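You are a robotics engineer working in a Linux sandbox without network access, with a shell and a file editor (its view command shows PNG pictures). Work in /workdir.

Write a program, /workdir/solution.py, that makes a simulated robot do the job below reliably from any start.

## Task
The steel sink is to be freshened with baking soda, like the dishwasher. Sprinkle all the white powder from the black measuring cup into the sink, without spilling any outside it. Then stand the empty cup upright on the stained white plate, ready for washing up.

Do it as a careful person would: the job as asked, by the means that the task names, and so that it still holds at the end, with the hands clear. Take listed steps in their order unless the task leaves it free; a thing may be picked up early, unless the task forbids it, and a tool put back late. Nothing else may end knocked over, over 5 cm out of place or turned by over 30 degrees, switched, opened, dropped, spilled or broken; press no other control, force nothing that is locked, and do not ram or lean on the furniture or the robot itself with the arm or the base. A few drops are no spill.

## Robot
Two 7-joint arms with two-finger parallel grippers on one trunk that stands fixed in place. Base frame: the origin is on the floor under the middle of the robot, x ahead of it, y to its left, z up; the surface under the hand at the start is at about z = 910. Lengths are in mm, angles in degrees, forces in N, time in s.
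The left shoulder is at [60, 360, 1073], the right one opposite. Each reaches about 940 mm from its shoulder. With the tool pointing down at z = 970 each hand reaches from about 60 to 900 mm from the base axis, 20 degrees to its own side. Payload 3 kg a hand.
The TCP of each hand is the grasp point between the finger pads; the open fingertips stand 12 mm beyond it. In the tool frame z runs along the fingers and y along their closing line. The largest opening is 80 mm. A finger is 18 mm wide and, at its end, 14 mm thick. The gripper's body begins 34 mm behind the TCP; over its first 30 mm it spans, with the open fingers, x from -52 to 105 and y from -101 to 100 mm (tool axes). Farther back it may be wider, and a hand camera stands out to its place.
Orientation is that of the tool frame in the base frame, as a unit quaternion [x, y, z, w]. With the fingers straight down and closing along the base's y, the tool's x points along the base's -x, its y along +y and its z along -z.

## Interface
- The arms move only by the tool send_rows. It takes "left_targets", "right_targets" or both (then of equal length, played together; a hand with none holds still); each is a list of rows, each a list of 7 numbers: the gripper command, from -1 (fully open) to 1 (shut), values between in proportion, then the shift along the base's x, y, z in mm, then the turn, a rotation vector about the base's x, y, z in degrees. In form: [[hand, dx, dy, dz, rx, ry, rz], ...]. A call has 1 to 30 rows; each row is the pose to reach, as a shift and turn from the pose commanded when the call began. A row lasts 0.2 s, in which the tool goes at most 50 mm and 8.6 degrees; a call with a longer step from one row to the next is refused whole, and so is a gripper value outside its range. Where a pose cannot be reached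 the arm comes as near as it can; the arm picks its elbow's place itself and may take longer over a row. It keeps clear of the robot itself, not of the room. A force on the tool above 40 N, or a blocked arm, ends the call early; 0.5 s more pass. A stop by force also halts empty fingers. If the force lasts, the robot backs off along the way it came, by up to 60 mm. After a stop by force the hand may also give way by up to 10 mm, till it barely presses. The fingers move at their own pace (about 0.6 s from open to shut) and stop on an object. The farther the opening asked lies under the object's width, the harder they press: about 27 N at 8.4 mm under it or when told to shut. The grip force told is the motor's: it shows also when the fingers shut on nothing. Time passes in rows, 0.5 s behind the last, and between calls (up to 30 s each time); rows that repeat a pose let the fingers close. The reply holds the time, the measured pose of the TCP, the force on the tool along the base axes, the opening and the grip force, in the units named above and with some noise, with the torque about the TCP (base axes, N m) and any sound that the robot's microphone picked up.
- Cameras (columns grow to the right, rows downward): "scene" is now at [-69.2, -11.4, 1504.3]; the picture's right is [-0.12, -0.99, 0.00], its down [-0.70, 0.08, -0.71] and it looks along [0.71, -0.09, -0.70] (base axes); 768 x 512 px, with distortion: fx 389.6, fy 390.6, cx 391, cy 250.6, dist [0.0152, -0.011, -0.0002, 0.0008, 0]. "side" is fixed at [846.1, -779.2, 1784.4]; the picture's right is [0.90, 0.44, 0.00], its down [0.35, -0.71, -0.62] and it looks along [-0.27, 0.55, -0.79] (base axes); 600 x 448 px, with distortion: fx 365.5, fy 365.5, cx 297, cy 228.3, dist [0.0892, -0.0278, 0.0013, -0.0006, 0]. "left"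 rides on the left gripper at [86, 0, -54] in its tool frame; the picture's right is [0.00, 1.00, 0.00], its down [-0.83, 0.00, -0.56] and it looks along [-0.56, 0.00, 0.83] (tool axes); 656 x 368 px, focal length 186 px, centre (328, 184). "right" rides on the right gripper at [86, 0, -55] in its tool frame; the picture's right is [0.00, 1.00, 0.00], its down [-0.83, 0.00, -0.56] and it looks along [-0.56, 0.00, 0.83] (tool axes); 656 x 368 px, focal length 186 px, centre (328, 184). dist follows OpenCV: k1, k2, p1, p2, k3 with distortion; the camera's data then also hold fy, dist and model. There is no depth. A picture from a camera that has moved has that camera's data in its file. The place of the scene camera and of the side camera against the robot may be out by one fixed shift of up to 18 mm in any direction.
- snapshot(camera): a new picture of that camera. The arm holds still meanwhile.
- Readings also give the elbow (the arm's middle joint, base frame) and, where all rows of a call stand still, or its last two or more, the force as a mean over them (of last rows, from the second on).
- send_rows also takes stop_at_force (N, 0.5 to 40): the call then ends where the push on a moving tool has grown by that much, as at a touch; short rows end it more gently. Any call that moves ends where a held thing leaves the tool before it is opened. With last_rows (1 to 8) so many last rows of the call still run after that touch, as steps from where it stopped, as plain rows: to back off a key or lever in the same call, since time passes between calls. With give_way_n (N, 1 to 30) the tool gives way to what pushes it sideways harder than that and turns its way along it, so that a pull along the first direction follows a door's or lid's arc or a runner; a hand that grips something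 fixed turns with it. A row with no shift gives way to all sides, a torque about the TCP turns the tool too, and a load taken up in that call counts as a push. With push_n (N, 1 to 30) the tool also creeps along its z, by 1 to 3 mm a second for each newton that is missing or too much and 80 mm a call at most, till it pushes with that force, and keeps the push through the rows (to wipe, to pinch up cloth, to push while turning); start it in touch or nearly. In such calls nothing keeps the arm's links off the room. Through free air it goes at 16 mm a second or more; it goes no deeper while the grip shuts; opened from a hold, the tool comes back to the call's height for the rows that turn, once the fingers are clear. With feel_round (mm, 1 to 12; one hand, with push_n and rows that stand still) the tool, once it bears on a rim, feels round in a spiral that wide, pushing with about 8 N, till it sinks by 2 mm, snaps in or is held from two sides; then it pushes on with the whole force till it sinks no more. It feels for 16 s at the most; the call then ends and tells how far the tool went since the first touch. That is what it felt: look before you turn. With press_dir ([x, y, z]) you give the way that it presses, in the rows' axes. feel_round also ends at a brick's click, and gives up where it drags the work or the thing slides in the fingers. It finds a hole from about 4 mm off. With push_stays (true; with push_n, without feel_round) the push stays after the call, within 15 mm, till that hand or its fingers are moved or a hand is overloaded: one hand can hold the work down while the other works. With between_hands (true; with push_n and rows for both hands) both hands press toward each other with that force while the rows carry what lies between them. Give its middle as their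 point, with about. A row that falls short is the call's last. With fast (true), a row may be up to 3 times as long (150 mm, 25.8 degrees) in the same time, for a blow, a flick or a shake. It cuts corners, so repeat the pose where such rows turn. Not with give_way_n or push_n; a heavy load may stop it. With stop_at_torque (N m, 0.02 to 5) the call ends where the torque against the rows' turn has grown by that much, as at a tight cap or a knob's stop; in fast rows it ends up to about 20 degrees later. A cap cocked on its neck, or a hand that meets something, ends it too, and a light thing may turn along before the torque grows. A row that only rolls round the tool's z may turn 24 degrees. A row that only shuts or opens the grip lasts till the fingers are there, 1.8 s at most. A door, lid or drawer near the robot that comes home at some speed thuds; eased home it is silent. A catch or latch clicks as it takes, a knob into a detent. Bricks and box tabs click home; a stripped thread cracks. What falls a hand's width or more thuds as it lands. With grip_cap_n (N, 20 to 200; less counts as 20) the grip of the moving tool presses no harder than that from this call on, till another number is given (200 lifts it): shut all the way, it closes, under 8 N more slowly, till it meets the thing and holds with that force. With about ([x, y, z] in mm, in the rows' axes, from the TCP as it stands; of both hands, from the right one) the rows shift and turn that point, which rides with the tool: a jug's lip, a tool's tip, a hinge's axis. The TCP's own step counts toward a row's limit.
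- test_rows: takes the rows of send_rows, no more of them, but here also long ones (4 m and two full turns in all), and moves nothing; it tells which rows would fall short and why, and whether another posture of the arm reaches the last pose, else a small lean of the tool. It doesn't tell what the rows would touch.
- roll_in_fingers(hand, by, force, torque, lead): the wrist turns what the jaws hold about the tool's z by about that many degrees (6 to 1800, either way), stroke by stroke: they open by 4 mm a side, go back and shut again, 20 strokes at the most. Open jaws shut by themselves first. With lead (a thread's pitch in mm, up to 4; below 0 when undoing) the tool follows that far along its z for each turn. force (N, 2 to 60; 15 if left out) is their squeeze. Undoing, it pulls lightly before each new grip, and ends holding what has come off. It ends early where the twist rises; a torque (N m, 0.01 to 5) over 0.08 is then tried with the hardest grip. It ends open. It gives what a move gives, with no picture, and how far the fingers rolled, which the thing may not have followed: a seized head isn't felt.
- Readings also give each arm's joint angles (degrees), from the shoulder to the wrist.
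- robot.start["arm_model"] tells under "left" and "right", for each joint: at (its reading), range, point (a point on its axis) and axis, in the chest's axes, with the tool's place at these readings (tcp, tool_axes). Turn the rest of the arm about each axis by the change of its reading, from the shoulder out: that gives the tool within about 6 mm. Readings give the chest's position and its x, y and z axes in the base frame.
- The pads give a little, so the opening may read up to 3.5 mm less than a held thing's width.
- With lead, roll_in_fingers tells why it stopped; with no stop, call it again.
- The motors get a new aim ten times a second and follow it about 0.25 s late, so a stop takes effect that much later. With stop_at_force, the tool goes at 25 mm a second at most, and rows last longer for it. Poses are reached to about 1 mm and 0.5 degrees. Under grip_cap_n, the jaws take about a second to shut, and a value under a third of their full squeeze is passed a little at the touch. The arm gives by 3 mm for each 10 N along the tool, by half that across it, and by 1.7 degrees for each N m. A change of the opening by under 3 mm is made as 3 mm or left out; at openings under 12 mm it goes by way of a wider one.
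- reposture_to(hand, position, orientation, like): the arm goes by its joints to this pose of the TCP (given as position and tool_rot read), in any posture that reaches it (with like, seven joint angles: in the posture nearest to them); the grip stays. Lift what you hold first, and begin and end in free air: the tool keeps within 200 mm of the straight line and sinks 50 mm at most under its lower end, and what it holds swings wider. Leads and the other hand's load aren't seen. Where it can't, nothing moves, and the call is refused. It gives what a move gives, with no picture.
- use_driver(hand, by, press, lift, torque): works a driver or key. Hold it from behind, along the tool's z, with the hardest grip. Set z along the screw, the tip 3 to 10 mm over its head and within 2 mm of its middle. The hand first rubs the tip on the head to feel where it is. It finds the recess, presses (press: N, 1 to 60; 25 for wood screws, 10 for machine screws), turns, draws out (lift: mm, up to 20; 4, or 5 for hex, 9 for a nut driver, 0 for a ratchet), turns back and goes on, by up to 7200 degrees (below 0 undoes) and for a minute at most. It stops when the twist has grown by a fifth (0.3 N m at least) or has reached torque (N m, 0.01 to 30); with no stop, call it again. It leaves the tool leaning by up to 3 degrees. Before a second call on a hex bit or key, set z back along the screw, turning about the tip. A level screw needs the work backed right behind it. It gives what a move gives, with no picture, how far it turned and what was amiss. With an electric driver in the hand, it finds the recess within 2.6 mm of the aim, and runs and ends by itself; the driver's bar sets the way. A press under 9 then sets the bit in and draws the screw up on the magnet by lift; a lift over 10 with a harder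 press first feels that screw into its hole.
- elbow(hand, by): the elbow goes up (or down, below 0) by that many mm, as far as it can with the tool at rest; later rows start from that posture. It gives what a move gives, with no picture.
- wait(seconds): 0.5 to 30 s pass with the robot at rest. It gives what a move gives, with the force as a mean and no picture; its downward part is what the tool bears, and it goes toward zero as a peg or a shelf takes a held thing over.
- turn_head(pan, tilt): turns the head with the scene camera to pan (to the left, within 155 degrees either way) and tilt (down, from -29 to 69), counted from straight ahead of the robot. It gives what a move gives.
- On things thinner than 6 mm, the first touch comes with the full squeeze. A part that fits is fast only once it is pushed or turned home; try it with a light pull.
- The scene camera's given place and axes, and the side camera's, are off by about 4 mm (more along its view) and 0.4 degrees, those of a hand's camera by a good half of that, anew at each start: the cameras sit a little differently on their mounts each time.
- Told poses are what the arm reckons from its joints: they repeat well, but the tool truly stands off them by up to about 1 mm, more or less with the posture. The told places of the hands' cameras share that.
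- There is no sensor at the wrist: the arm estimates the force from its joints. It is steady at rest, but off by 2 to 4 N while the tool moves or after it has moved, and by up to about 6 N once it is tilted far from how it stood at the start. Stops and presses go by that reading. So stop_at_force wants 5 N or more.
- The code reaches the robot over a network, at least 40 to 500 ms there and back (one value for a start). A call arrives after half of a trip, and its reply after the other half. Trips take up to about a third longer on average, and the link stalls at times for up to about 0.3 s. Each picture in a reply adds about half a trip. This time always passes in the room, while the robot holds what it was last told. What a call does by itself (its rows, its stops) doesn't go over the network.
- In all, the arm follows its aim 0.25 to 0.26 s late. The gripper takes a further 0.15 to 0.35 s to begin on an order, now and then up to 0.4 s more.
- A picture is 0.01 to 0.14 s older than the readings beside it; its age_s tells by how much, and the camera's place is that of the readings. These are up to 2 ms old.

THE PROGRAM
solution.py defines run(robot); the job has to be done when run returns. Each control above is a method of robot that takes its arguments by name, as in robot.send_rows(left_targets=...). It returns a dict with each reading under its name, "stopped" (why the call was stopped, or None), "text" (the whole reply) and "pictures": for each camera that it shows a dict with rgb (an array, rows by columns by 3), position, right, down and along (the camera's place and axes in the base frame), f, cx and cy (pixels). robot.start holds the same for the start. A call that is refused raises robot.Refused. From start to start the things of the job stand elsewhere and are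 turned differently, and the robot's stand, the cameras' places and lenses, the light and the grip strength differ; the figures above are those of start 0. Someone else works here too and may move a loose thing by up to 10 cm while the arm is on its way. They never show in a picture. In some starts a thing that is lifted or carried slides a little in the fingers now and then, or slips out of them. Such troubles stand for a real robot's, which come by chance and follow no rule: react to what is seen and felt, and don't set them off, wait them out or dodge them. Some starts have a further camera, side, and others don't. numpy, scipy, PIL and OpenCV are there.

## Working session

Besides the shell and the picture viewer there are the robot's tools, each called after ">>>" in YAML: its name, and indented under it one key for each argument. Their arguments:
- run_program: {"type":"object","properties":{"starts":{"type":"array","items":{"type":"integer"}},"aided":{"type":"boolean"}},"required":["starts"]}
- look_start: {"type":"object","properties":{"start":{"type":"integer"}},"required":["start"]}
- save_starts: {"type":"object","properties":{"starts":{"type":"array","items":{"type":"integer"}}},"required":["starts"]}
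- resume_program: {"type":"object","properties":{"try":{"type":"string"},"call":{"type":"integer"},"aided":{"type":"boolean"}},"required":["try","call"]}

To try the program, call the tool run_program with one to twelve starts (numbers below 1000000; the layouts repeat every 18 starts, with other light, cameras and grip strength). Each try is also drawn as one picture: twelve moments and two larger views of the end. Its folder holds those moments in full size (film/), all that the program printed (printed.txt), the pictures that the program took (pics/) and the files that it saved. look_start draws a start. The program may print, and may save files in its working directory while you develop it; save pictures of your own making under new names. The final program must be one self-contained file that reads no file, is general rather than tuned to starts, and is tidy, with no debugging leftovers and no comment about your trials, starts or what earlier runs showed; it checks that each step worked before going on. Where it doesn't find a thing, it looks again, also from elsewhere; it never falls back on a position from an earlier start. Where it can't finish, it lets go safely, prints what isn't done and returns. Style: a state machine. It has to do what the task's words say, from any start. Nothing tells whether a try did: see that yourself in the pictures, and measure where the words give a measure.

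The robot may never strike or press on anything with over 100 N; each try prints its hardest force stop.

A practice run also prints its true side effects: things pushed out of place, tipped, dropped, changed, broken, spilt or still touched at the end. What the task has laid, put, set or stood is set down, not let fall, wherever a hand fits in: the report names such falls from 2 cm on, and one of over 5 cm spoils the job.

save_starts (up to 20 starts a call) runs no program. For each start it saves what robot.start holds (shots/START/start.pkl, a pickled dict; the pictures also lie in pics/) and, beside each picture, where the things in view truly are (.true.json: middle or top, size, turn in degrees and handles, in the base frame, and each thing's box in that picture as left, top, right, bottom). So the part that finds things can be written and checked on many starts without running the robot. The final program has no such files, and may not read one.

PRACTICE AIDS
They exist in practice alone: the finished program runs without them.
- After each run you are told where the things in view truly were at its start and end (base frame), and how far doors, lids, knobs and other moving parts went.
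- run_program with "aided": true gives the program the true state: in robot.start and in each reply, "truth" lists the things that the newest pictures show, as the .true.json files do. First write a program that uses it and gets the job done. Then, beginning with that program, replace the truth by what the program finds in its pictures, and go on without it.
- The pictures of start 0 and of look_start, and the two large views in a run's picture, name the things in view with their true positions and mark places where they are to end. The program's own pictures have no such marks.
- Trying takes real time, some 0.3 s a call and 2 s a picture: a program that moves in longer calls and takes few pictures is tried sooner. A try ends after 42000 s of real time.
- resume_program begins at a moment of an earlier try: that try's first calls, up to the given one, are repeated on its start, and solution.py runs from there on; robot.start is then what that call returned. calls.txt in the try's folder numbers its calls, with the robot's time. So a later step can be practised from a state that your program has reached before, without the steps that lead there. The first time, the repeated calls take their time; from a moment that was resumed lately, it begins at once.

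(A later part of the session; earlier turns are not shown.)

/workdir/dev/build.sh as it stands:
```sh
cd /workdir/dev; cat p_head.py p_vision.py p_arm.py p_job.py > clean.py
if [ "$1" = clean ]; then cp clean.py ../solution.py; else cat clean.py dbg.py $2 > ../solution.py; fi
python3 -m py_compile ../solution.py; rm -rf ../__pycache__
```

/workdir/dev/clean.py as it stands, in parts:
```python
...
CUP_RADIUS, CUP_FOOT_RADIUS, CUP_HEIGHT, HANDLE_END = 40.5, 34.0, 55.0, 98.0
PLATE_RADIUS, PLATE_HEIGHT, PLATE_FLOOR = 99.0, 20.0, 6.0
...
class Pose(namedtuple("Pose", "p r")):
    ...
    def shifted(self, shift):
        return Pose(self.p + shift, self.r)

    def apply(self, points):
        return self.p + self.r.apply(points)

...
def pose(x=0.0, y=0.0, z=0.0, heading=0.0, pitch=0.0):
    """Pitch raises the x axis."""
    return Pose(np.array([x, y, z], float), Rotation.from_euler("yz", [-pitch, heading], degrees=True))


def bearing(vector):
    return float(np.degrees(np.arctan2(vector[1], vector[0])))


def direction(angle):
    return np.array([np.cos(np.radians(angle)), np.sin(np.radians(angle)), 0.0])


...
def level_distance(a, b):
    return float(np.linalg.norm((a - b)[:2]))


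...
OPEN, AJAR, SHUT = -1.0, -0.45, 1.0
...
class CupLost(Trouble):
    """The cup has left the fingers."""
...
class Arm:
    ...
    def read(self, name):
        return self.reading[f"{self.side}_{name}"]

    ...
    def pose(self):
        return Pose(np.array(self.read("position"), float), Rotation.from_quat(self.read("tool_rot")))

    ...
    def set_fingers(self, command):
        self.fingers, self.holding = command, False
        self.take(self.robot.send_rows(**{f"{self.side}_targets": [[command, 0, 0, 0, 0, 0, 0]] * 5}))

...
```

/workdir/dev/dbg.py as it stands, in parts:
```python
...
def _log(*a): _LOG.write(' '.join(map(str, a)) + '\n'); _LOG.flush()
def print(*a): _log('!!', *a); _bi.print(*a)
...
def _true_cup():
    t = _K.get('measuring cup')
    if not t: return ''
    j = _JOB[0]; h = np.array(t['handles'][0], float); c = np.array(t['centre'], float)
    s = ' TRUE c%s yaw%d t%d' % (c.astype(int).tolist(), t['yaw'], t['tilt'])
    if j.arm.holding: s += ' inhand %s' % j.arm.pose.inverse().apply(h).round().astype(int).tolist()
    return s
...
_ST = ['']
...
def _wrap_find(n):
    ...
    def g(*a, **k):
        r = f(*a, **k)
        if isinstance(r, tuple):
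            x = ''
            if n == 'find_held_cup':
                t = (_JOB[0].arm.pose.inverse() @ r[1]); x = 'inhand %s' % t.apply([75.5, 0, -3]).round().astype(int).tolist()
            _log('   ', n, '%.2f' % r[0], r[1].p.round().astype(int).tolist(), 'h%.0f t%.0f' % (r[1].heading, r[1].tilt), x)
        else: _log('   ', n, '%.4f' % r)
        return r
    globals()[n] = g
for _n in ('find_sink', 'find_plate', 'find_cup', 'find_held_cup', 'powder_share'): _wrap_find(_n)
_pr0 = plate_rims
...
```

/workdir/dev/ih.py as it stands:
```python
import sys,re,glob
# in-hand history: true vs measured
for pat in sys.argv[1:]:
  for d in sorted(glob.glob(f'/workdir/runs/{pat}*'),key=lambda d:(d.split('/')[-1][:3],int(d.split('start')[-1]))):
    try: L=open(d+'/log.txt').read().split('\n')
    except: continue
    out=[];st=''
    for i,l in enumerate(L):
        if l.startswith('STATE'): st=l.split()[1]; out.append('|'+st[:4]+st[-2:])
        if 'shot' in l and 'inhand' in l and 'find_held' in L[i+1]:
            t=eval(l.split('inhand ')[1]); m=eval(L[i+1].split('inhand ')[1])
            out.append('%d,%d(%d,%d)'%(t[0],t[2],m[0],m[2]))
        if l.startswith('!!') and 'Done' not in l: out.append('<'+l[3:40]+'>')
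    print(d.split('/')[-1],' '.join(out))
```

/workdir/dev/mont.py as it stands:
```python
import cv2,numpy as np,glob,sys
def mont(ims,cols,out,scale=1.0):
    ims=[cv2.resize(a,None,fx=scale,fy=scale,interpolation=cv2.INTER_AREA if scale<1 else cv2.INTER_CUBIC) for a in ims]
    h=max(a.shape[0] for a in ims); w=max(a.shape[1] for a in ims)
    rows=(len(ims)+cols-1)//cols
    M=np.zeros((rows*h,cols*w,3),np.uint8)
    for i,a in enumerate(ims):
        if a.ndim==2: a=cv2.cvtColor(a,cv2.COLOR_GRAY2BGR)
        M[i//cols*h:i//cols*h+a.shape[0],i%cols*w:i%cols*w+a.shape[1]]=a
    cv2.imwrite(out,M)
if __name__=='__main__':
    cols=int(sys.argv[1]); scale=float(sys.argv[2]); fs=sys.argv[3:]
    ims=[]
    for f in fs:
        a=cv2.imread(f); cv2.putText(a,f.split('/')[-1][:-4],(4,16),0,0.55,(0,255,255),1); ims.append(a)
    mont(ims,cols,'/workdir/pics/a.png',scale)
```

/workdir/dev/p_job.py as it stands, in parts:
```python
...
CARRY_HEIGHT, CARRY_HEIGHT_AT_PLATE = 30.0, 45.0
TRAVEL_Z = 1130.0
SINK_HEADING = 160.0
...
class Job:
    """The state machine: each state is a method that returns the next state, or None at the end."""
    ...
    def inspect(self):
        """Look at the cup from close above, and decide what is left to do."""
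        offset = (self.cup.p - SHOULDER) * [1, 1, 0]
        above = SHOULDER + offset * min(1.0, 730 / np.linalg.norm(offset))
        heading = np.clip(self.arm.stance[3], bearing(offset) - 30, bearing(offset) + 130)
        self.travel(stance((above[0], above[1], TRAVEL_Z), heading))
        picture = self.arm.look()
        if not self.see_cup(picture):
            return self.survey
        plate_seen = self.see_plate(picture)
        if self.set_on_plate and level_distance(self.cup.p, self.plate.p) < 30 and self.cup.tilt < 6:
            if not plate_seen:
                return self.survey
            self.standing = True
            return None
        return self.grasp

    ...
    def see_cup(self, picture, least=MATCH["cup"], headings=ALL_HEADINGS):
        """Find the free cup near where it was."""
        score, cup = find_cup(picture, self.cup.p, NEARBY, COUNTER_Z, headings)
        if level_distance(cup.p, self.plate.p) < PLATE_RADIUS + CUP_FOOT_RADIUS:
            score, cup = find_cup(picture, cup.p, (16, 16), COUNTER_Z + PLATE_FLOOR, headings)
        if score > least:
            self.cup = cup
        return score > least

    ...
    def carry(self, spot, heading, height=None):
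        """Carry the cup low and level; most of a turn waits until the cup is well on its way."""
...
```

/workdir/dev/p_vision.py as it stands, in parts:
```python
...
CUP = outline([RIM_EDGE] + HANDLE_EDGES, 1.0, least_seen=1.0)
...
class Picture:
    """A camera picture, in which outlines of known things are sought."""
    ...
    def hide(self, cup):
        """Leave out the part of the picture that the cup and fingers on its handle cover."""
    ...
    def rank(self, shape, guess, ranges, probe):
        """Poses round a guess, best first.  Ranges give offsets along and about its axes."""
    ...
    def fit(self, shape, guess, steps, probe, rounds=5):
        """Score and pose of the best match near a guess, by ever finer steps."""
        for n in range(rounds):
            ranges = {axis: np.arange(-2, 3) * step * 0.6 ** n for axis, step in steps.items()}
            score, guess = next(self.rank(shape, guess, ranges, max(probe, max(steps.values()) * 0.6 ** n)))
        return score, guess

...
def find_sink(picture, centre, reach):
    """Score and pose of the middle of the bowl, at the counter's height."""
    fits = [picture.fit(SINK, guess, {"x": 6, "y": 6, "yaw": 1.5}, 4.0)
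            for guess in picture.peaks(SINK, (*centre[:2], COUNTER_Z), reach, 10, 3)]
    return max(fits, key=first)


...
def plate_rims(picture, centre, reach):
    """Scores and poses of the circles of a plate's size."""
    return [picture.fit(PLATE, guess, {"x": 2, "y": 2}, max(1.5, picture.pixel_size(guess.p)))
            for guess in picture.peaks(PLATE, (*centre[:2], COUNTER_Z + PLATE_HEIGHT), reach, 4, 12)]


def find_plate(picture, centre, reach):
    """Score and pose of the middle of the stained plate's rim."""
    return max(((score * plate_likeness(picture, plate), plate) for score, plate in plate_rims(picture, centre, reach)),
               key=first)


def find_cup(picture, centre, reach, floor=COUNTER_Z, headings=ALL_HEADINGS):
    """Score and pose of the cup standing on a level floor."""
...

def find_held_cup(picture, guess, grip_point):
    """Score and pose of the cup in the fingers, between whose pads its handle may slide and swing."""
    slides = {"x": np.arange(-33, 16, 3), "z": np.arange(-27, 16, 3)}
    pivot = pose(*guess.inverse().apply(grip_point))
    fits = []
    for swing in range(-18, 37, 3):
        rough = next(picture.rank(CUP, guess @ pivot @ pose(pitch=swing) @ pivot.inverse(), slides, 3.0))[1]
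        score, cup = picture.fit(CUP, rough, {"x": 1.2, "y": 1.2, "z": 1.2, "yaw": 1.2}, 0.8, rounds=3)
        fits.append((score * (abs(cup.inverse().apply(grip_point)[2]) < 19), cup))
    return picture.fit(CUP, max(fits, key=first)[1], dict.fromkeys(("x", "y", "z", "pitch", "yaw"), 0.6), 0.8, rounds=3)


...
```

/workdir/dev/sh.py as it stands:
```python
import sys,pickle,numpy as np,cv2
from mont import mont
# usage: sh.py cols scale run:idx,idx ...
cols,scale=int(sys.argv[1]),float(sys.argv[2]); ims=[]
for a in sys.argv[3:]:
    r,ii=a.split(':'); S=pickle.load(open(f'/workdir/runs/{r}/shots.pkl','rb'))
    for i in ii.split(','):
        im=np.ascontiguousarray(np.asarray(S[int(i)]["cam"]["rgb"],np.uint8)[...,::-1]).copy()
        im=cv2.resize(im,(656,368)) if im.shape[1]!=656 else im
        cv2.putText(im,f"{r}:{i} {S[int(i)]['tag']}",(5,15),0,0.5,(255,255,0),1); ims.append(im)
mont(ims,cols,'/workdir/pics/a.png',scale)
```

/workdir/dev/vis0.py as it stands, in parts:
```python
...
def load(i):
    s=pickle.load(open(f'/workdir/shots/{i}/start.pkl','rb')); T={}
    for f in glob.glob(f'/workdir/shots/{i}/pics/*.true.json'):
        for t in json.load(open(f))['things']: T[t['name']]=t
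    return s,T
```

```bash
cd /workdir/dev && python3 - <<'E'
s=open('p_vision.py').read()
s=s.replace('''def find_held_cup(''','''def find_leaning_cup(picture, guess, plate):
    """Score and pose of the cup on the plate's slope or rim, where it leans toward or away from the middle."""
    outward = bearing(guess.p - plate.p)
    shifts = {"x": np.arange(-12, 13, 3), "y": np.arange(-12, 13, 3), "z": np.arange(-6, 16, 3)}
    fits = []
    for lean in range(-28, 21, 4):
        leaning = pose(*guess.p, outward, lean) @ pose(heading=guess.heading - outward)
        rough = next(picture.rank(CUP, leaning, shifts, 3.0))[1]
        fits.append(picture.fit(CUP, rough, {"x": 1.2, "y": 1.2, "z": 1.2, "yaw": 2}, 1.0, rounds=3))
    return max(fits, key=first)


def find_held_cup(''')
open('p_vision.py','w').write(s)
s=open('p_job.py').read()
s=s.replace('''COUNTER_Z + PLATE_FLOOR, headings)
''','''COUNTER_Z + PLATE_FLOOR, headings)
            if level_distance(cup.p, self.plate.p) > FLAT_REACH:
                score, cup = find_leaning_cup(picture, cup, self.plate)
''')
s=s.replace("level_distance(self.cup.p, self.plate.p) < 30 and self.cup.tilt < 6:","level_distance(self.cup.p, self.plate.p) < FLAT_REACH:")
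s=s.replace('''TRAVEL_Z = 1130.0''','''FLAT_REACH = 20.0                               # this far off the plate's middle the cup still stands level
TRAVEL_Z = 1130.0''')
open('p_job.py','w').write(s)
s=open('dbg.py').read()
s=s.replace("'find_cup', 'find_held_cup'","'find_cup', 'find_leaning_cup', 'find_held_cup'")
s=s.replace("s = ' TRUE c%s yaw%d t%d' % (c.astype(int).tolist(), t['yaw'], t['tilt'])","s = ' TRUE c%s yaw%d t%d h%s' % (c.astype(int).tolist(), t['yaw'], t['tilt'], h.astype(int).tolist())")
s=s.replace("            _log('   ', n, '%.2f' % r[0]","            if n == 'find_leaning_cup': x = 'h%s' % r[1].apply([75.5, 0, -3]).round().astype(int).tolist()\n            _log('   ', n, '%.2f' % r[0]")
open('dbg.py','w').write(s)
E
cat > x2.py <<'E'
# DEV: skip the pour; let the cup go at several places over the plate
_DROPS=[(50,90),(70,20),(90,150),(105,90),(120,60),(65,200)]
_n=[0]
def _pour(self):
    self.emptied=True; return self.carry_to_plate
_orig=Job.carry_to_plate
def carry_to_plate(self):
    if _n[0]<len(_DROPS):
        d,a=_DROPS[_n[0]]; _n[0]+=1
        _log('!! DROP',d,a)
        self.carry(self.plate.p+d*direction(a),130,CARRY_HEIGHT_AT_PLATE)
        self.arm.set_fingers(AJAR)
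        raise CupLost('test')
    return _orig(self)
Job.carry_to_plate=carry_to_plate
Job.MOST_STATES=100;Job.MOST_TROUBLES=20
E
bash build.sh dbg x2.py
```

```text
(no output)
```

>>> run_program:
  starts: [111]
  aided: true

```text
start 111: the program ran to its end; ended at 246 s after 147 calls; force stops 0; side effects: none; picture: runs/018_start111/film.png
truly, at the start (base frame, mm): measuring cup middle [545.0, -62.0, 938.0], turned -66.0 degrees; sink bowl middle [647.0, 285.0, 752.0], turned -90.0 degrees; used side plate middle [559.0, -408.0, 920.0], turned 122.0 degrees; tap spout middle [802.0, 285.0, 1182.0], turned to 0.0 degrees (shut 0.0, open 60.0); measuring jug middle [800.0, -315.0, 982.0], turned -90.0 degrees; tap lever middle [880.0, 225.0, 982.0], turned to 0.0 degrees (shut 0.0, open 40.0); dishwasher plug middle [938.0, -420.0, 1130.0], turned -90.0 degrees
truly, at the end (base frame, mm): measuring cup middle [544.0, -384.0, 944.0], turned 126.0 degrees; sink bowl middle [647.0, 285.0, 752.0], turned -90.0 degrees; used side plate middle [559.0, -408.0, 920.0], turned 121.0 degrees; measuring jug middle [800.0, -315.0, 982.0], turned -90.0 degrees; used tumbler middle [630.0, -650.0, 956.0], turned -90.0 degrees; dish brush middle [750.0, -550.0, 930.0], turned -90.0 degrees; used fork middle [450.0, -650.0, 921.0], turned 0.0 degrees; top drawer middle [577.0, -444.0, 787.0], slid to 0.0 (shut 0.0, open 475.0); dishwasher plug middle [938.0, -420.0, 1130.0], turned -90.0 degrees; dishwasher cord middle [880.0, -540.0, 944.0]
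truly, parts that move: tap spout turns from 0 (shut) to 60 (open) degrees: 0 at the start, 0 to 0 on the way, 0 at the end; tap lever turns from 0 (shut) to 40 (open) degrees: 0 at the start, 0 to 0 on the way, 0 at the end; top drawer slides from 0 (shut) to 475 (open) mm: 0 at the start, 0 to 0 on the way, 0 at the end; second drawer slides from 0 (shut) to 475 (open) mm: 0 at the start, 0 to 0 on the way, 0 at the end; water valve turns from 0 (shut) to 90 (open) degrees: 0 at the start, 0 to 0 on the way, 0 at the end
carry_to_plate: test
carry_to_plate: test
carry_to_plate: test
carry_to_plate: test
carry_to_plate: test
carry_to_plate: test
Done: the powder is in the sink and the empty cup stands on the plate.
```

```bash
cd /workdir/runs; python3 ../dev/sm.py 018; sed -n '/DROP/,$p' 018_start111/log.txt | grep -B2 "leaning\|!!" | grep "shot\|leaning\|!!" | grep -v "test\|inhand" | cut -c1-110
```

```text
018_start111 SiglcPv!igl!igl!igl!igl!igl!iglpsi. held 0.57 cup 0.47 ring 0.63 pw [0.0, 0.0] ez 1300 grip 36 ihz (-7, 0)
!! DROP 50 90
    find_leaning_cup 0.42 [534, -376, 960] h141 t4 h[476, -329, 963]
    find_leaning_cup 0.69 [537, -379, 967] h141 t0 h[479, -331, 964]
    find_leaning_cup 0.74 [537, -379, 967] h141 t0 h[479, -331, 964]
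!! DROP 70 20
    find_leaning_cup 0.39 [584, -386, 961] h145 t4 h[522, -343, 956]
    find_leaning_cup 0.71 [588, -392, 970] h144 t8 h[527, -348, 962]
    find_leaning_cup 0.77 [588, -392, 970] h144 t8 h[527, -347, 961]
!! DROP 90 150
!! DROP 105 90
!! DROP 120 60
!! DROP 65 200
    find_leaning_cup 0.40 [520, -408, 960] h126 t4 h[476, -346, 955]
    find_leaning_cup 0.70 [522, -414, 968] h125 t4 h[478, -353, 963]
    find_leaning_cup 0.73 [522, -415, 968] h126 t4 h[478, -353, 964]
!! Done: the powder is in the sink and the empty cup stands on the plate.
```

```bash
cd /workdir/runs; sed -n '/DROP/,$p' 018_start111/log.txt | grep "shot\|leaning\|DROP\|find_cup" | grep -v "test\|inhand" | cut -c1-100 | head -64
```

```text
!! DROP 50 90
  shot 14 right  TRUE c[519, -363, 944] yaw141 t0 h[484, -334, 968]
    find_cup 0.55 [533, -376, 965] h141 t0 
    find_cup 0.51 [536, -377, 971] h141 t0 
    find_leaning_cup 0.42 [534, -376, 960] h141 t4 h[476, -329, 963]
  shot 15 right  TRUE c[519, -363, 944] yaw141 t0 h[484, -334, 968]
    find_cup 0.79 [537, -379, 965] h141 t0 
    find_cup 0.79 [537, -379, 971] h141 t0 
    find_leaning_cup 0.69 [537, -379, 967] h141 t0 h[479, -331, 964]
  shot 16 right  TRUE c[519, -363, 944] yaw141 t0 h[484, -334, 968]
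    find_cup 0.83 [537, -379, 965] h141 t0 
    find_cup 0.83 [537, -379, 971] h141 t0 
    find_leaning_cup 0.74 [537, -379, 967] h141 t0 h[479, -331, 964]
!! DROP 70 20
  shot 19 right  TRUE c[571, -376, 944] yaw145 t3 h[532, -350, 967]
    find_cup 0.50 [585, -386, 965] h145 t0 
    find_cup 0.47 [589, -389, 971] h146 t0 
    find_leaning_cup 0.39 [584, -386, 961] h145 t4 h[522, -343, 956]
  shot 20 right  TRUE c[571, -376, 944] yaw145 t3 h[532, -350, 967]
    find_cup 0.76 [590, -391, 965] h145 t0 
    find_cup 0.76 [590, -391, 971] h145 t0 
    find_leaning_cup 0.71 [588, -392, 970] h144 t8 h[527, -348, 962]
  shot 21 right  TRUE c[571, -376, 944] yaw145 t3 h[532, -350, 967]
    find_cup 0.78 [591, -391, 965] h146 t0 
    find_cup 0.78 [591, -391, 971] h146 t0 
    find_leaning_cup 0.77 [588, -392, 970] h144 t8 h[527, -347, 961]
!! DROP 90 150
  shot 24 right  TRUE c[428, -318, 938] yaw100 t0 h[420, -273, 962]
    find_cup 0.47 [430, -343, 965] h101 t0 
  shot 25 right  TRUE c[428, -318, 938] yaw100 t0 h[420, -273, 962]
    find_cup 0.82 [431, -343, 965] h100 t0 
  shot 26 right  TRUE c[428, -318, 938] yaw100 t0 h[420, -273, 962]
    find_cup 0.85 [431, -343, 965] h100 t0 
!! DROP 105 90
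  shot 29 right  TRUE c[532, -252, 938] yaw134 t0 h[501, -219, 962]
    find_cup 0.48 [549, -269, 965] h134 t0 
  shot 30 right  TRUE c[532, -252, 938] yaw134 t0 h[501, -219, 962]
    find_cup 0.83 [549, -270, 965] h134 t0 
  shot 31 right  TRUE c[532, -252, 938] yaw134 t0 h[501, -219, 962]
    find_cup 0.86 [549, -270, 965] h134 t0 
!! DROP 120 60
  shot 34 right  TRUE c[600, -259, 938] yaw136 t0 h[567, -227, 962]
    find_cup 0.47 [618, -275, 965] h136 t0 
  shot 35 right  TRUE c[600, -259, 938] yaw136 t0 h[567, -227, 962]
    find_cup 0.82 [618, -277, 965] h136 t0 
  shot 36 right  TRUE c[600, -259, 938] yaw136 t0 h[567, -227, 962]
    find_cup 0.85 [618, -276, 965] h136 t0 
!! DROP 65 200
  shot 39 right  TRUE c[509, -394, 944] yaw126 t0 h[482, -357, 968]
    find_cup 0.53 [521, -408, 965] h126 t0 
    find_cup 0.48 [522, -411, 971] h127 t0 
    find_leaning_cup 0.40 [520, -408, 960] h126 t4 h[476, -346, 955]
  shot 40 right  TRUE c[509, -394, 944] yaw126 t0 h[482, -357, 968]
    find_cup 0.79 [523, -414, 965] h126 t0 
    find_cup 0.79 [523, -414, 971] h126 t0 
    find_leaning_cup 0.70 [522, -414, 968] h125 t4 h[478, -353, 963]
  shot 41 right  TRUE c[509, -394, 944] yaw126 t0 h[482, -357, 968]
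    find_cup 0.82 [523, -414, 965] h126 t0 
    find_cup 0.82 [523, -414, 971] h126 t0 
    find_leaning_cup 0.73 [522, -415, 968] h126 t4 h[478, -353, 964]
  shot 47 right  TRUE c[544, -384, 944] yaw126 t0 h[517, -347, 968]
    find_cup 0.56 [555, -399, 965] h127 t0 
    find_cup 0.51 [557, -403, 971] h127 t0 
```

```bash
cd /workdir/dev && python3 - <<'E'
import re
s=open('p_vision.py').read()
a=s.index('def find_leaning_cup'); b=s.index('def find_held_cup(')
s=s[:a]+s[b:]
open('p_vision.py','w').write(s)
s=open('p_job.py').read()
s=s.replace('''            if level_distance(cup.p, self.plate.p) > FLAT_REACH:
                score, cup = find_leaning_cup(picture, cup, self.plate)
''','')
s=s.replace("if level_distance(cup.p, self.plate.p) < PLATE_RADIUS + CUP_FOOT_RADIUS:","if level_distance(cup.p, self.plate.p) < PLATE_RADIUS:")
s=s.replace("FLAT_REACH = 20.0                               # this far","FLAT_REACH = 25.0                               # this far")
open('p_job.py','w').write(s)
s=open('dbg.py').read()
s=s.replace("'find_leaning_cup', ","")
open('dbg.py','w').write(s)
E
cat > x3.py <<'E'
# DEV: the remembered plate is wrong by 100 mm, once before the side look and once after it; the cup once, too
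_rng=np.random.default_rng(0)
def _spoil(name, attr, dist):
    f=getattr(Job,name); done=[0]
    def g(self):
        if not done[0]:
            done[0]=1; a=_rng.uniform(0,360); _log('!! SPOIL',name,int(a))
            setattr(self,attr,getattr(self,attr).shifted(dist*direction(a)))
        return f(self)
    g.__name__=name; setattr(Job,name,g)
def prelude(r):
    global _rng
    _rng=np.random.default_rng(int(abs(r.start['right_position'][0]*10)))
    _spoil('grasp','cup',_rng.uniform(20,100)); _spoil('carry_to_plate','plate',100)
    f=Job.see_plate; done=[0]
    def g(self,p):
        ok=f(self,p)
        if ok and _ST[0]=='carry_to_plate' and not done[0]:
            done[0]=1; a=_rng.uniform(0,360); d=_rng.uniform(25,100); _log('!! SPOIL late',int(a),int(d)); self.plate=self.plate.shifted(d*direction(a))
        return ok
    Job.see_plate=g
E
bash build.sh dbg x3.py
```

```text
(no output)
```

>>> run_program:
  starts: [113,114,115,116,117]
  aided: true

```text
start 113: the program ran to its end; ended at 111 s after 63 calls; force stops 0; side effects: none; picture: runs/019_start113/film.png
truly, at the start (base frame, mm): measuring cup middle [785.0, -97.0, 938.0], turned 171.0 degrees; sink bowl middle [747.0, 285.0, 752.0], turned -90.0 degrees; used side plate middle [638.0, -467.0, 920.0], turned 8.0 degrees; measuring jug middle [900.0, -315.0, 982.0], turned -90.0 degrees
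truly, at the end (base frame, mm): measuring cup middle [628.0, -442.0, 944.0], turned 110.0 degrees; sink bowl middle [747.0, 285.0, 752.0], turned -90.0 degrees; used side plate middle [638.0, -467.0, 920.0], turned 8.0 degrees; used tumbler middle [730.0, -650.0, 956.0], turned -90.0 degrees; used fork middle [550.0, -650.0, 921.0], turned 0.0 degrees; dish brush middle [850.0, -550.0, 930.0], turned -90.0 degrees; measuring jug middle [900.0, -315.0, 982.0], turned -90.0 degrees; top drawer middle [676.0, -444.0, 787.0], slid to 0.0 (shut 0.0, open 475.0); dishwasher plug middle [1038.0, -420.0, 1130.0], turned -90.0 degrees; dishwasher cord middle [980.0, -540.0, 944.0]; water valve middle [986.0, -670.0, 1121.0], turned to 0.0 degrees (shut 0.0, open 90.0)
truly, parts that move: tap spout turns from 0 (shut) to 60 (open) degrees: 0 at the start, 0 to 0 on the way, 0 at the end; tap lever turns from 0 (shut) to 40 (open) degrees: 0 at the start, 0 to 0 on the way, 0 at the end; top drawer slides from 0 (shut) to 475 (open) mm: 0 at the start, 0 to 0 on the way, 0 at the end; second drawer slides from 0 (shut) to 475 (open) mm: 0 at the start, 0 to 0 on the way, 0 at the end; water valve turns from 0 (shut) to 90 (open) degrees: 0 at the start, 0 to 0 on the way, 0 at the end
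grasp: the cup is not where it was
stand_on_plate: the plate is not where it was
Done: the powder is in the sink and the empty cup stands on the plate.

start 114: the program ran to its end; ended at 99 s after 65 calls; force stops 0; side effects: none; picture: runs/019_start114/film.png
truly, at the start (base frame, mm): measuring cup middle [704.0, -168.0, 938.0], turned 124.0 degrees; sink bowl middle [697.0, 285.0, 752.0], turned -90.0 degrees; used side plate middle [633.0, -465.0, 920.0], turned -10.0 degrees; tap spout middle [852.0, 285.0, 1182.0], turned to 0.0 degrees (shut 0.0, open 60.0)
truly, at the end (base frame, mm): measuring cup middle [617.0, -442.0, 944.0], turned 127.0 degrees; sink bowl middle [697.0, 285.0, 752.0], turned -90.0 degrees; used side plate middle [633.0, -465.0, 920.0], turned -10.0 degrees; used tumbler middle [680.0, -650.0, 956.0], turned -90.0 degrees; dish brush middle [800.0, -550.0, 930.0], turned -90.0 degrees; used fork middle [500.0, -650.0, 921.0], turned 0.0 degrees; measuring jug middle [850.0, -315.0, 982.0], turned -90.0 degrees; top drawer middle [626.0, -444.0, 787.0], slid to 0.0 (shut 0.0, open 475.0); dishwasher plug middle [988.0, -420.0, 1130.0], turned -90.0 degrees; dishwasher cord middle [930.0, -540.0, 944.0]
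truly, parts that move: tap spout turns from 0 (shut) to 60 (open) degrees: 0 at the start, 0 to 0 on the way, 0 at the end; top drawer slides from 0 (shut) to 475 (open) mm: 0 at the start, 0 to 0 on the way, 0 at the end; tap lever turns from 0 (shut) to 40 (open) degrees: 0 at the start, 0 to 0 on the way, 0 at the end; second drawer slides from 0 (shut) to 475 (open) mm: 0 at the start, 0 to 0 on the way, 0 at the end
grasp: the cup is not where it was
stand_on_plate: the plate is not where it was
Done: the powder is in the sink and the empty cup stands on the plate.

start 115: the program ran to its end; ended at 113 s after 65 calls; force stops 0; side effects: none; picture: runs/019_start115/film.png
truly, at the start (base frame, mm): measuring cup middle [771.0, -122.0, 938.0], turned 175.0 degrees; sink bowl middle [747.0, 285.0, 752.0], turned -90.0 degrees; used side plate middle [575.0, -390.0, 920.0], turned 66.0 degrees
truly, at the end (base frame, mm): measuring cup middle [569.0, -361.0, 944.0], turned 109.0 degrees; sink bowl middle [747.0, 285.0, 752.0], turned -90.0 degrees; used side plate middle [575.0, -390.0, 920.0], turned 66.0 degrees; used fork middle [550.0, -650.0, 921.0], turned 0.0 degrees; used tumbler middle [730.0, -650.0, 956.0], turned -90.0 degrees; top drawer middle [676.0, -444.0, 787.0], slid to 0.0 (shut 0.0, open 475.0); measuring jug middle [900.0, -315.0, 982.0], turned -90.0 degrees; dish brush middle [850.0, -550.0, 930.0], turned -90.0 degrees
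truly, parts that move: tap lever turns from 0 (shut) to 40 (open) degrees: 0 at the start, 0 to 0 on the way, 0 at the end; top drawer slides from 0 (shut) to 475 (open) mm: 0 at the start, 0 to 0 on the way, 0 at the end; tap spout turns from 0 (shut) to 60 (open) degrees: 0 at the start, 0 to 0 on the way, 0 at the end; second drawer slides from 0 (shut) to 475 (open) mm: 0 at the start, 0 to 0 on the way, 0 at the end
grasp: the cup is not where it was
stand_on_plate: the plate is not where it was
Done: the powder is in the sink and the empty cup stands on the plate.

start 116: the program ran to its end; ended at 196 s after 103 calls; force stops 0; side effects: none; picture: runs/019_start116/film.png
truly, at the start (base frame, mm): measuring cup middle [633.0, -40.0, 938.0], turned 35.0 degrees; sink bowl middle [696.0, 285.0, 752.0], turned -90.0 degrees; used side plate middle [563.0, -448.0, 920.0], turned 63.0 degrees; tap spout middle [852.0, 285.0, 1182.0], turned to 0.0 degrees (shut 0.0, open 60.0); tap lever middle [930.0, 225.0, 982.0], turned to 0.0 degrees (shut 0.0, open 40.0)
truly, at the end (base frame, mm): measuring cup middle [557.0, -420.0, 944.0], turned 115.0 degrees; sink bowl middle [696.0, 285.0, 752.0], turned -90.0 degrees; used side plate middle [563.0, -448.0, 920.0], turned 64.0 degrees; used tumbler middle [680.0, -650.0, 956.0], turned -90.0 degrees; used fork middle [500.0, -650.0, 921.0], turned 0.0 degrees; dish brush middle [800.0, -550.0, 930.0], turned -90.0 degrees; measuring jug middle [850.0, -315.0, 982.0], turned -90.0 degrees; top drawer middle [627.0, -444.0, 787.0], slid to 0.0 (shut 0.0, open 475.0); dishwasher plug middle [988.0, -420.0, 1130.0], turned -90.0 degrees; dishwasher cord middle [930.0, -540.0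, 944.0]
truly, parts that move: tap spout turns from 0 (shut) to 60 (open) degrees: 0 at the start, 0 to 0 on the way, 0 at the end; tap lever turns from 0 (shut) to 40 (open) degrees: 0 at the start, 0 to 0 on the way, 0 at the end; top drawer slides from 0 (shut) to 475 (open) mm: 0 at the start, 0 to 0 on the way, 0 at the end; second drawer slides from 0 (shut) to 475 (open) mm: 0 at the start, 0 to 0 on the way, 0 at the end; water valve turns from 0 (shut) to 90 (open) degrees: 0 at the start, 0 to 0 on the way, 0 at the end
grasp: the cup is not where it was
carry_to_sink: the cup slipped out of the fingers
carry_to_plate: the cup slipped out of the fingers
grasp: the cup is not where it was
stand_on_plate: the plate is not where it was
Done: the powder is in the sink and the empty cup stands on the plate.

start 117: the program ran to its end; ended at 140 s after 80 calls; force stops 0; side effects: none; picture: runs/019_start117/film.png
truly, at the start (base frame, mm): measuring cup middle [754.0, -22.0, 938.0], turned 73.0 degrees; sink bowl middle [697.0, 335.0, 752.0], turned -90.0 degrees; used side plate middle [523.0, -331.0, 920.0], turned -45.0 degrees; tap spout middle [852.0, 335.0, 1182.0], turned to 0.0 degrees (shut 0.0, open 60.0); measuring jug middle [850.0, -265.0, 982.0], turned -90.0 degrees
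truly, at the end (base frame, mm): measuring cup middle [517.0, -304.0, 944.0], turned 109.0 degrees; sink bowl middle [697.0, 335.0, 752.0], turned -90.0 degrees; used side plate middle [523.0, -331.0, 920.0], turned -45.0 degrees; used fork middle [500.0, -600.0, 921.0], turned 0.0 degrees; measuring jug middle [850.0, -265.0, 982.0], turned -90.0 degrees; top drawer middle [626.0, -394.0, 787.0], slid to 0.0 (shut 0.0, open 475.0); used tumbler middle [680.0, -600.0, 956.0], turned -90.0 degrees; dish brush middle [800.0, -500.0, 930.0], turned -90.0 degrees
truly, parts that move: tap spout turns from 0 (shut) to 60 (open) degrees: 0 at the start, 0 to 0 on the way, 0 at the end; tap lever turns from 0 (shut) to 40 (open) degrees: 0 at the start, 0 to 0 on the way, 0 at the end; top drawer slides from 0 (shut) to 475 (open) mm: 0 at the start, 0 to 0 on the way, 0 at the end; second drawer slides from 0 (shut) to 475 (open) mm: 0 at the start, 0 to 0 on the way, 0 at the end
grasp: the cup is not where it was
stand_on_plate: the plate is not where it was
Done: the powder is in the sink and the empty cup stands on the plate.
```

```bash
cd /workdir/runs; python3 ../dev/sm.py 019; for d in 019*; do echo $d; sed -n '/SPOIL carry/,$p' $d/log.txt | grep "SPOIL\|find_plate\|ring " | tr -s ' ' | sed 's/ h0 t0//; s/, 9[23]0//g' | tr '\n' ';'; echo; done
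```

```text
019_start113 Sig!iglcPvps!psi. held 0.60 cup 0.58 ring 0.61 pw [0.0, 0.0] ez 1202 grip 31 ihz (-6, -4)
019_start114 Sig!iglcPvps!psi. held 0.53 cup 0.48 ring 0.69 pw [0.0, 0.0] ez 1252 grip 25 ihz (-9, -8)
019_start115 Sig!iglcPvps!psi. held 0.64 cup 0.48 ring 0.51 pw [0.0, 0.0] ez 1211 grip 45 ihz (-5, -3)
019_start116 Sig!iglc!iglcPvp!ig!iglps!psi. held 0.59 cup 0.50 ring 0.53 pw [0.0, 0.0] ez 1231 grip 41 ihz (-13, -7)
019_start117 Sig!iglTiglcPvps!psi. held 0.39 cup 0.53 ring 0.79 pw [0.0, 0.0] ez 1214 grip 36 ihz (-10, 1)
019_start113
!! SPOIL carry_to_plate 16; find_plate 0.83 [637, -467] ;!! SPOIL late 126 76; ring 0.61 [637, -466] [638.0, -467.0.0]; find_plate 0.88 [637, -465] ; ring 0.84 [638, -465] [638.0, -467.0.0]; find_plate 0.78 [637, -464] ;
019_start114
!! SPOIL carry_to_plate 96; find_plate 0.82 [634, -471] ;!! SPOIL late 236 61; ring 0.69 [635, -467] [633.0, -465.0.0]; find_plate 0.62 [635, -471] ; ring 0.76 [634, -466] [633.0, -465.0.0]; find_plate 0.75 [631, -467] ;
019_start115
!! SPOIL carry_to_plate 307; find_plate 0.68 [575, -385] ;!! SPOIL late 113 93; ring 0.51 [576, -386] [575.0, -390.0.0]; find_plate 0.80 [576, -385] ; ring 0.84 [577, -387] [575.0, -390.0.0]; find_plate 0.75 [576, -387] ;
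019_start116
!! SPOIL carry_to_plate 294; find_plate 0.77 [560, -452] ; find_plate 0.79 [561, -452] ; find_plate 0.56 [563, -452] ;!! SPOIL late 272 69; ring 0.53 [570, -445] [563.0, -448.0.0]; find_plate 0.53 [564, -453] ; ring 0.59 [570, -445] [563.0, -448.0.0]; find_plate 0.66 [566, -447] ;
019_start117
!! SPOIL carry_to_plate 165; find_plate 0.62 [524, -330] ;!! SPOIL late 197 55; ring 0.79 [528, -328] [523.0, -331.0.0]; find_plate 0.79 [522, -329] ; ring 0.88 [528, -329] [523.0, -331.0.0]; find_plate 0.72 [526, -329] ;
```

```bash
cd /workdir/runs; grep -n "" 019_start116/log.txt | sed -n '/SPOIL carry/,/SPOIL late/p' | grep "shot\|left the tool\|find_cup\|!!" | sed 's/j \[.*\] ez [0-9]* F \[[^]]*\]//; s/(right hand).*the comm//' | cut -c1-110; python3 ../dev/ih.py 019_start116 | cut -c1-600
```

```text
107:!! SPOIL carry_to_plate 294
110:  send_rows t118.2 [496, -144, 1003]  w 0.0 23.5 stopped in row 5 a
111:!! carry_to_plate: the cup slipped out of the fingers
117:  shot 21 right  TRUE c[508, -114, 938] yaw174 t0 h[462, -109, 962]
118:    find_cup 0.58 [538, -116, 965] h174 t0 
122:  shot 22 right  TRUE c[511, -184, 938] yaw174 t0 h[466, -179, 962]
123:    find_cup 0.61 [540, -187, 965] h172 t0 
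124:!! grasp: the cup is not where it was
130:  shot 23 right  TRUE c[511, -184, 938] yaw174 t0 h[466, -179, 962]
131:    find_cup 0.69 [539, -185, 965] h174 t0 
135:  shot 24 right  TRUE c[511, -184, 938] yaw174 t0 h[466, -179, 962]
136:    find_cup 0.85 [540, -185, 965] h173 t0 
138:  shot 25 right  TRUE c[511, -184, 938] yaw174 t0 h[466, -179, 962]
139:    find_cup 0.85 [540, -185, 965] h173 t0 
143:  shot 26 right  TRUE c[512, -182, 938] yaw172 t0 h[466, -176, 962] inhand [-19, -1, -6]
147:  shot 27 right  TRUE c[511, -183, 978] yaw172 t0 h[466, -177, 1002] inhand [-19, 0, -6]
151:  shot 28 right  TRUE c[527, -302, 977] yaw-179 t1 h[481, -303, 1002] inhand [-18, -1, -7]
154:!! SPOIL late 272 69
019_start116 |clearm |survey |inspct <SPOIL grasp 158> |grassp <grasp: the cup is not where it was> |recoer |inspct |grassp -18,-6(-18,-11) |liftft -18,-6(-18,-11) |carrnk <carry_to_sink: the cup slipped out of> |recoer |inspct |grassp -18,-6(-18,-11) |liftft -19,-6(-18,-11) |carrnk -19,-8(-18,-12) |pourur -19,-9(-17,-13) -18,-8(-17,-13) -16,-7(-15,-12) -15,-6(-15,-11) -15,-6(-15,-10) |leavnk -6,-3(-6,-8) -7,-2(-7,-7) <SPOIL carry_to_plate 294> |carrte <carry_to_plate: the cup slipped out o> |recoer |inspct |grassp <grasp: the cup is not where it was> |recoer |inspct |grassp -19,-6(-17,-11) |l
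```

```bash
cd /workdir/dev && cat > t14.py <<'E'
import sys,glob,pickle,numpy as np
from multiprocessing import Pool
exec(open('p_head.py').read()+open('p_vision.py').read())
def truecup(t):
    t=t['measuring cup']; c=np.array(t['centre'],float); a=t['yaw']
    p=c-29.5*direction(a); return pose(p[0],p[1],c[2]+27,a)
def work(d):
    out=[]; S=pickle.load(open(d+'/shots.pkl','rb')); n=d.split('/')[-1]
    for i,s in enumerate(S):
        T=s['truth']
        if s['tag']=='stand_on_plate' and S[i-1]['tag']=='stand_on_plate':
            P=Picture(s['cam']); P.hide(truecup(T)); pl=np.array(T['used side plate']['centre'],float)
            R=plate_rims(P,pl,(136,136))
            out.append(('ring',n,i,max([sc for sc,p in R if level_distance(p.p,pl)<12]+[0]),max([sc for sc,p in R if level_distance(p.p,pl)>20]+[0])))
        if s['tag']=='survey' and i==0:
            P=Picture(s['cam']); sk=np.array(T['sink bowl']['centre'],float)
            sc,p=find_sink(P,(700,150),(300,500)); out.append(('sink',n,i,sc,level_distance(p.p,sk),p.heading))
            sc,p=find_cup(P,(640,-200),(300,500)); out.append(('cup',n,i,sc,level_distance(p.p,truecup(T).p),p.heading))
            P.hide(p); sc,p=find_plate(P,(600,-300),(270,450)); out.append(('plate',n,i,sc,level_distance(p.p,np.array(T['used side plate']['centre'],float))))
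        if i==len(S)-1 and s['tag']=='inspect':
            P=Picture(s['cam']); pl=np.array(T['used side plate']['centre'],float); c=truecup(T)
            sc,p=find_cup(P,c.p,(136,136),916.); out.append(('endcup',n,i,sc,level_distance(p.p,c.p)))
            P.hide(p); sc,p=find_plate(P,pl,(136,136)); out.append(('endplate',n,i,sc,level_distance(p.p,pl)))
    return out
ds=[d for d in sorted(glob.glob('/workdir/runs/0*')) if d.split('/')[-1][:3] in sys.argv[1:]]
with Pool(2) as p: R=sum(p.map(work,ds),[])
for k in ('ring','sink','cup','plate','endcup','endplate'):
    r=[x for x in R if x[0]==k]
    print(k,len(r),'lowest',[(x[1][4:],x[2],round(x[3],2)) for x in sorted(r,key=lambda x:x[3])[:4]],'| worst',[(x[1][4:],round(x[3],2),round(x[4],2)) for x in sorted(r,key=lambda x:-x[4])[:4]])
E
python3 t14.py 008 010 013 014 015 016 017 019
```

```text
ring 47 lowest [('start115', 18, 0), ('start116', 30, 0.5), ('start1', 23, 0.6), ('start116', 33, 0.6)] | worst [('start104', 0.77, 0.55), ('start0', 0.74, 0.54), ('start116', 0.5, 0.49), ('start14', 0.63, 0.47)]
sink 44 lowest [('start1', 0, 0.6), ('start106', 0, 0.62), ('start116', 0, 0.63), ('start0', 0, 0.64)] | worst [('start2', 0.72, 8.66), ('start106', 0.62, 8.01), ('start2', 0.72, 7.89), ('start15', 0.72, 7.4)]
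cup 44 lowest [('start104', 0, 0.4), ('start109', 0, 0.43), ('start111', 0, 0.47), ('start114', 0, 0.48)] | worst [('start3', 0.59, 6.0), ('start3', 0.59, 6.0), ('start0', 0.54, 5.86), ('start0', 0.54, 5.86)]
plate 44 lowest [('start104', 0, 0.68), ('start106', 0, 0.69), ('start116', 0, 0.72), ('start111', 0, 0.72)] | worst [('start15', 0.77, 9.71), ('start112', 0.85, 7.22), ('start116', 0.72, 6.77), ('start14', 0.75, 6.3)]
endcup 42 lowest [('start104', 22, 0.47), ('start111', 17, 0.51), ('start109', 25, 0.52), ('start4', 31, 0.57)] | worst [('start108', 0.65, 9.64), ('start0', 0.66, 9.46), ('start0', 0.66, 9.34), ('start111', 0.51, 7.33)]
endplate 42 lowest [('start1', 24, 0.54), ('start104', 22, 0.62), ('start110', 21, 0.64), ('start116', 34, 0.66)] | worst [('start1', 0.54, 14.68), ('start108', 0.8, 4.86), ('start104', 0.62, 4.61), ('start0', 0.73, 4.6)]
```

```bash
cd /workdir/dev && python3 sh.py 2 1 019_start116:33,34 017_start104:0,22
```

```text
(no output)
```

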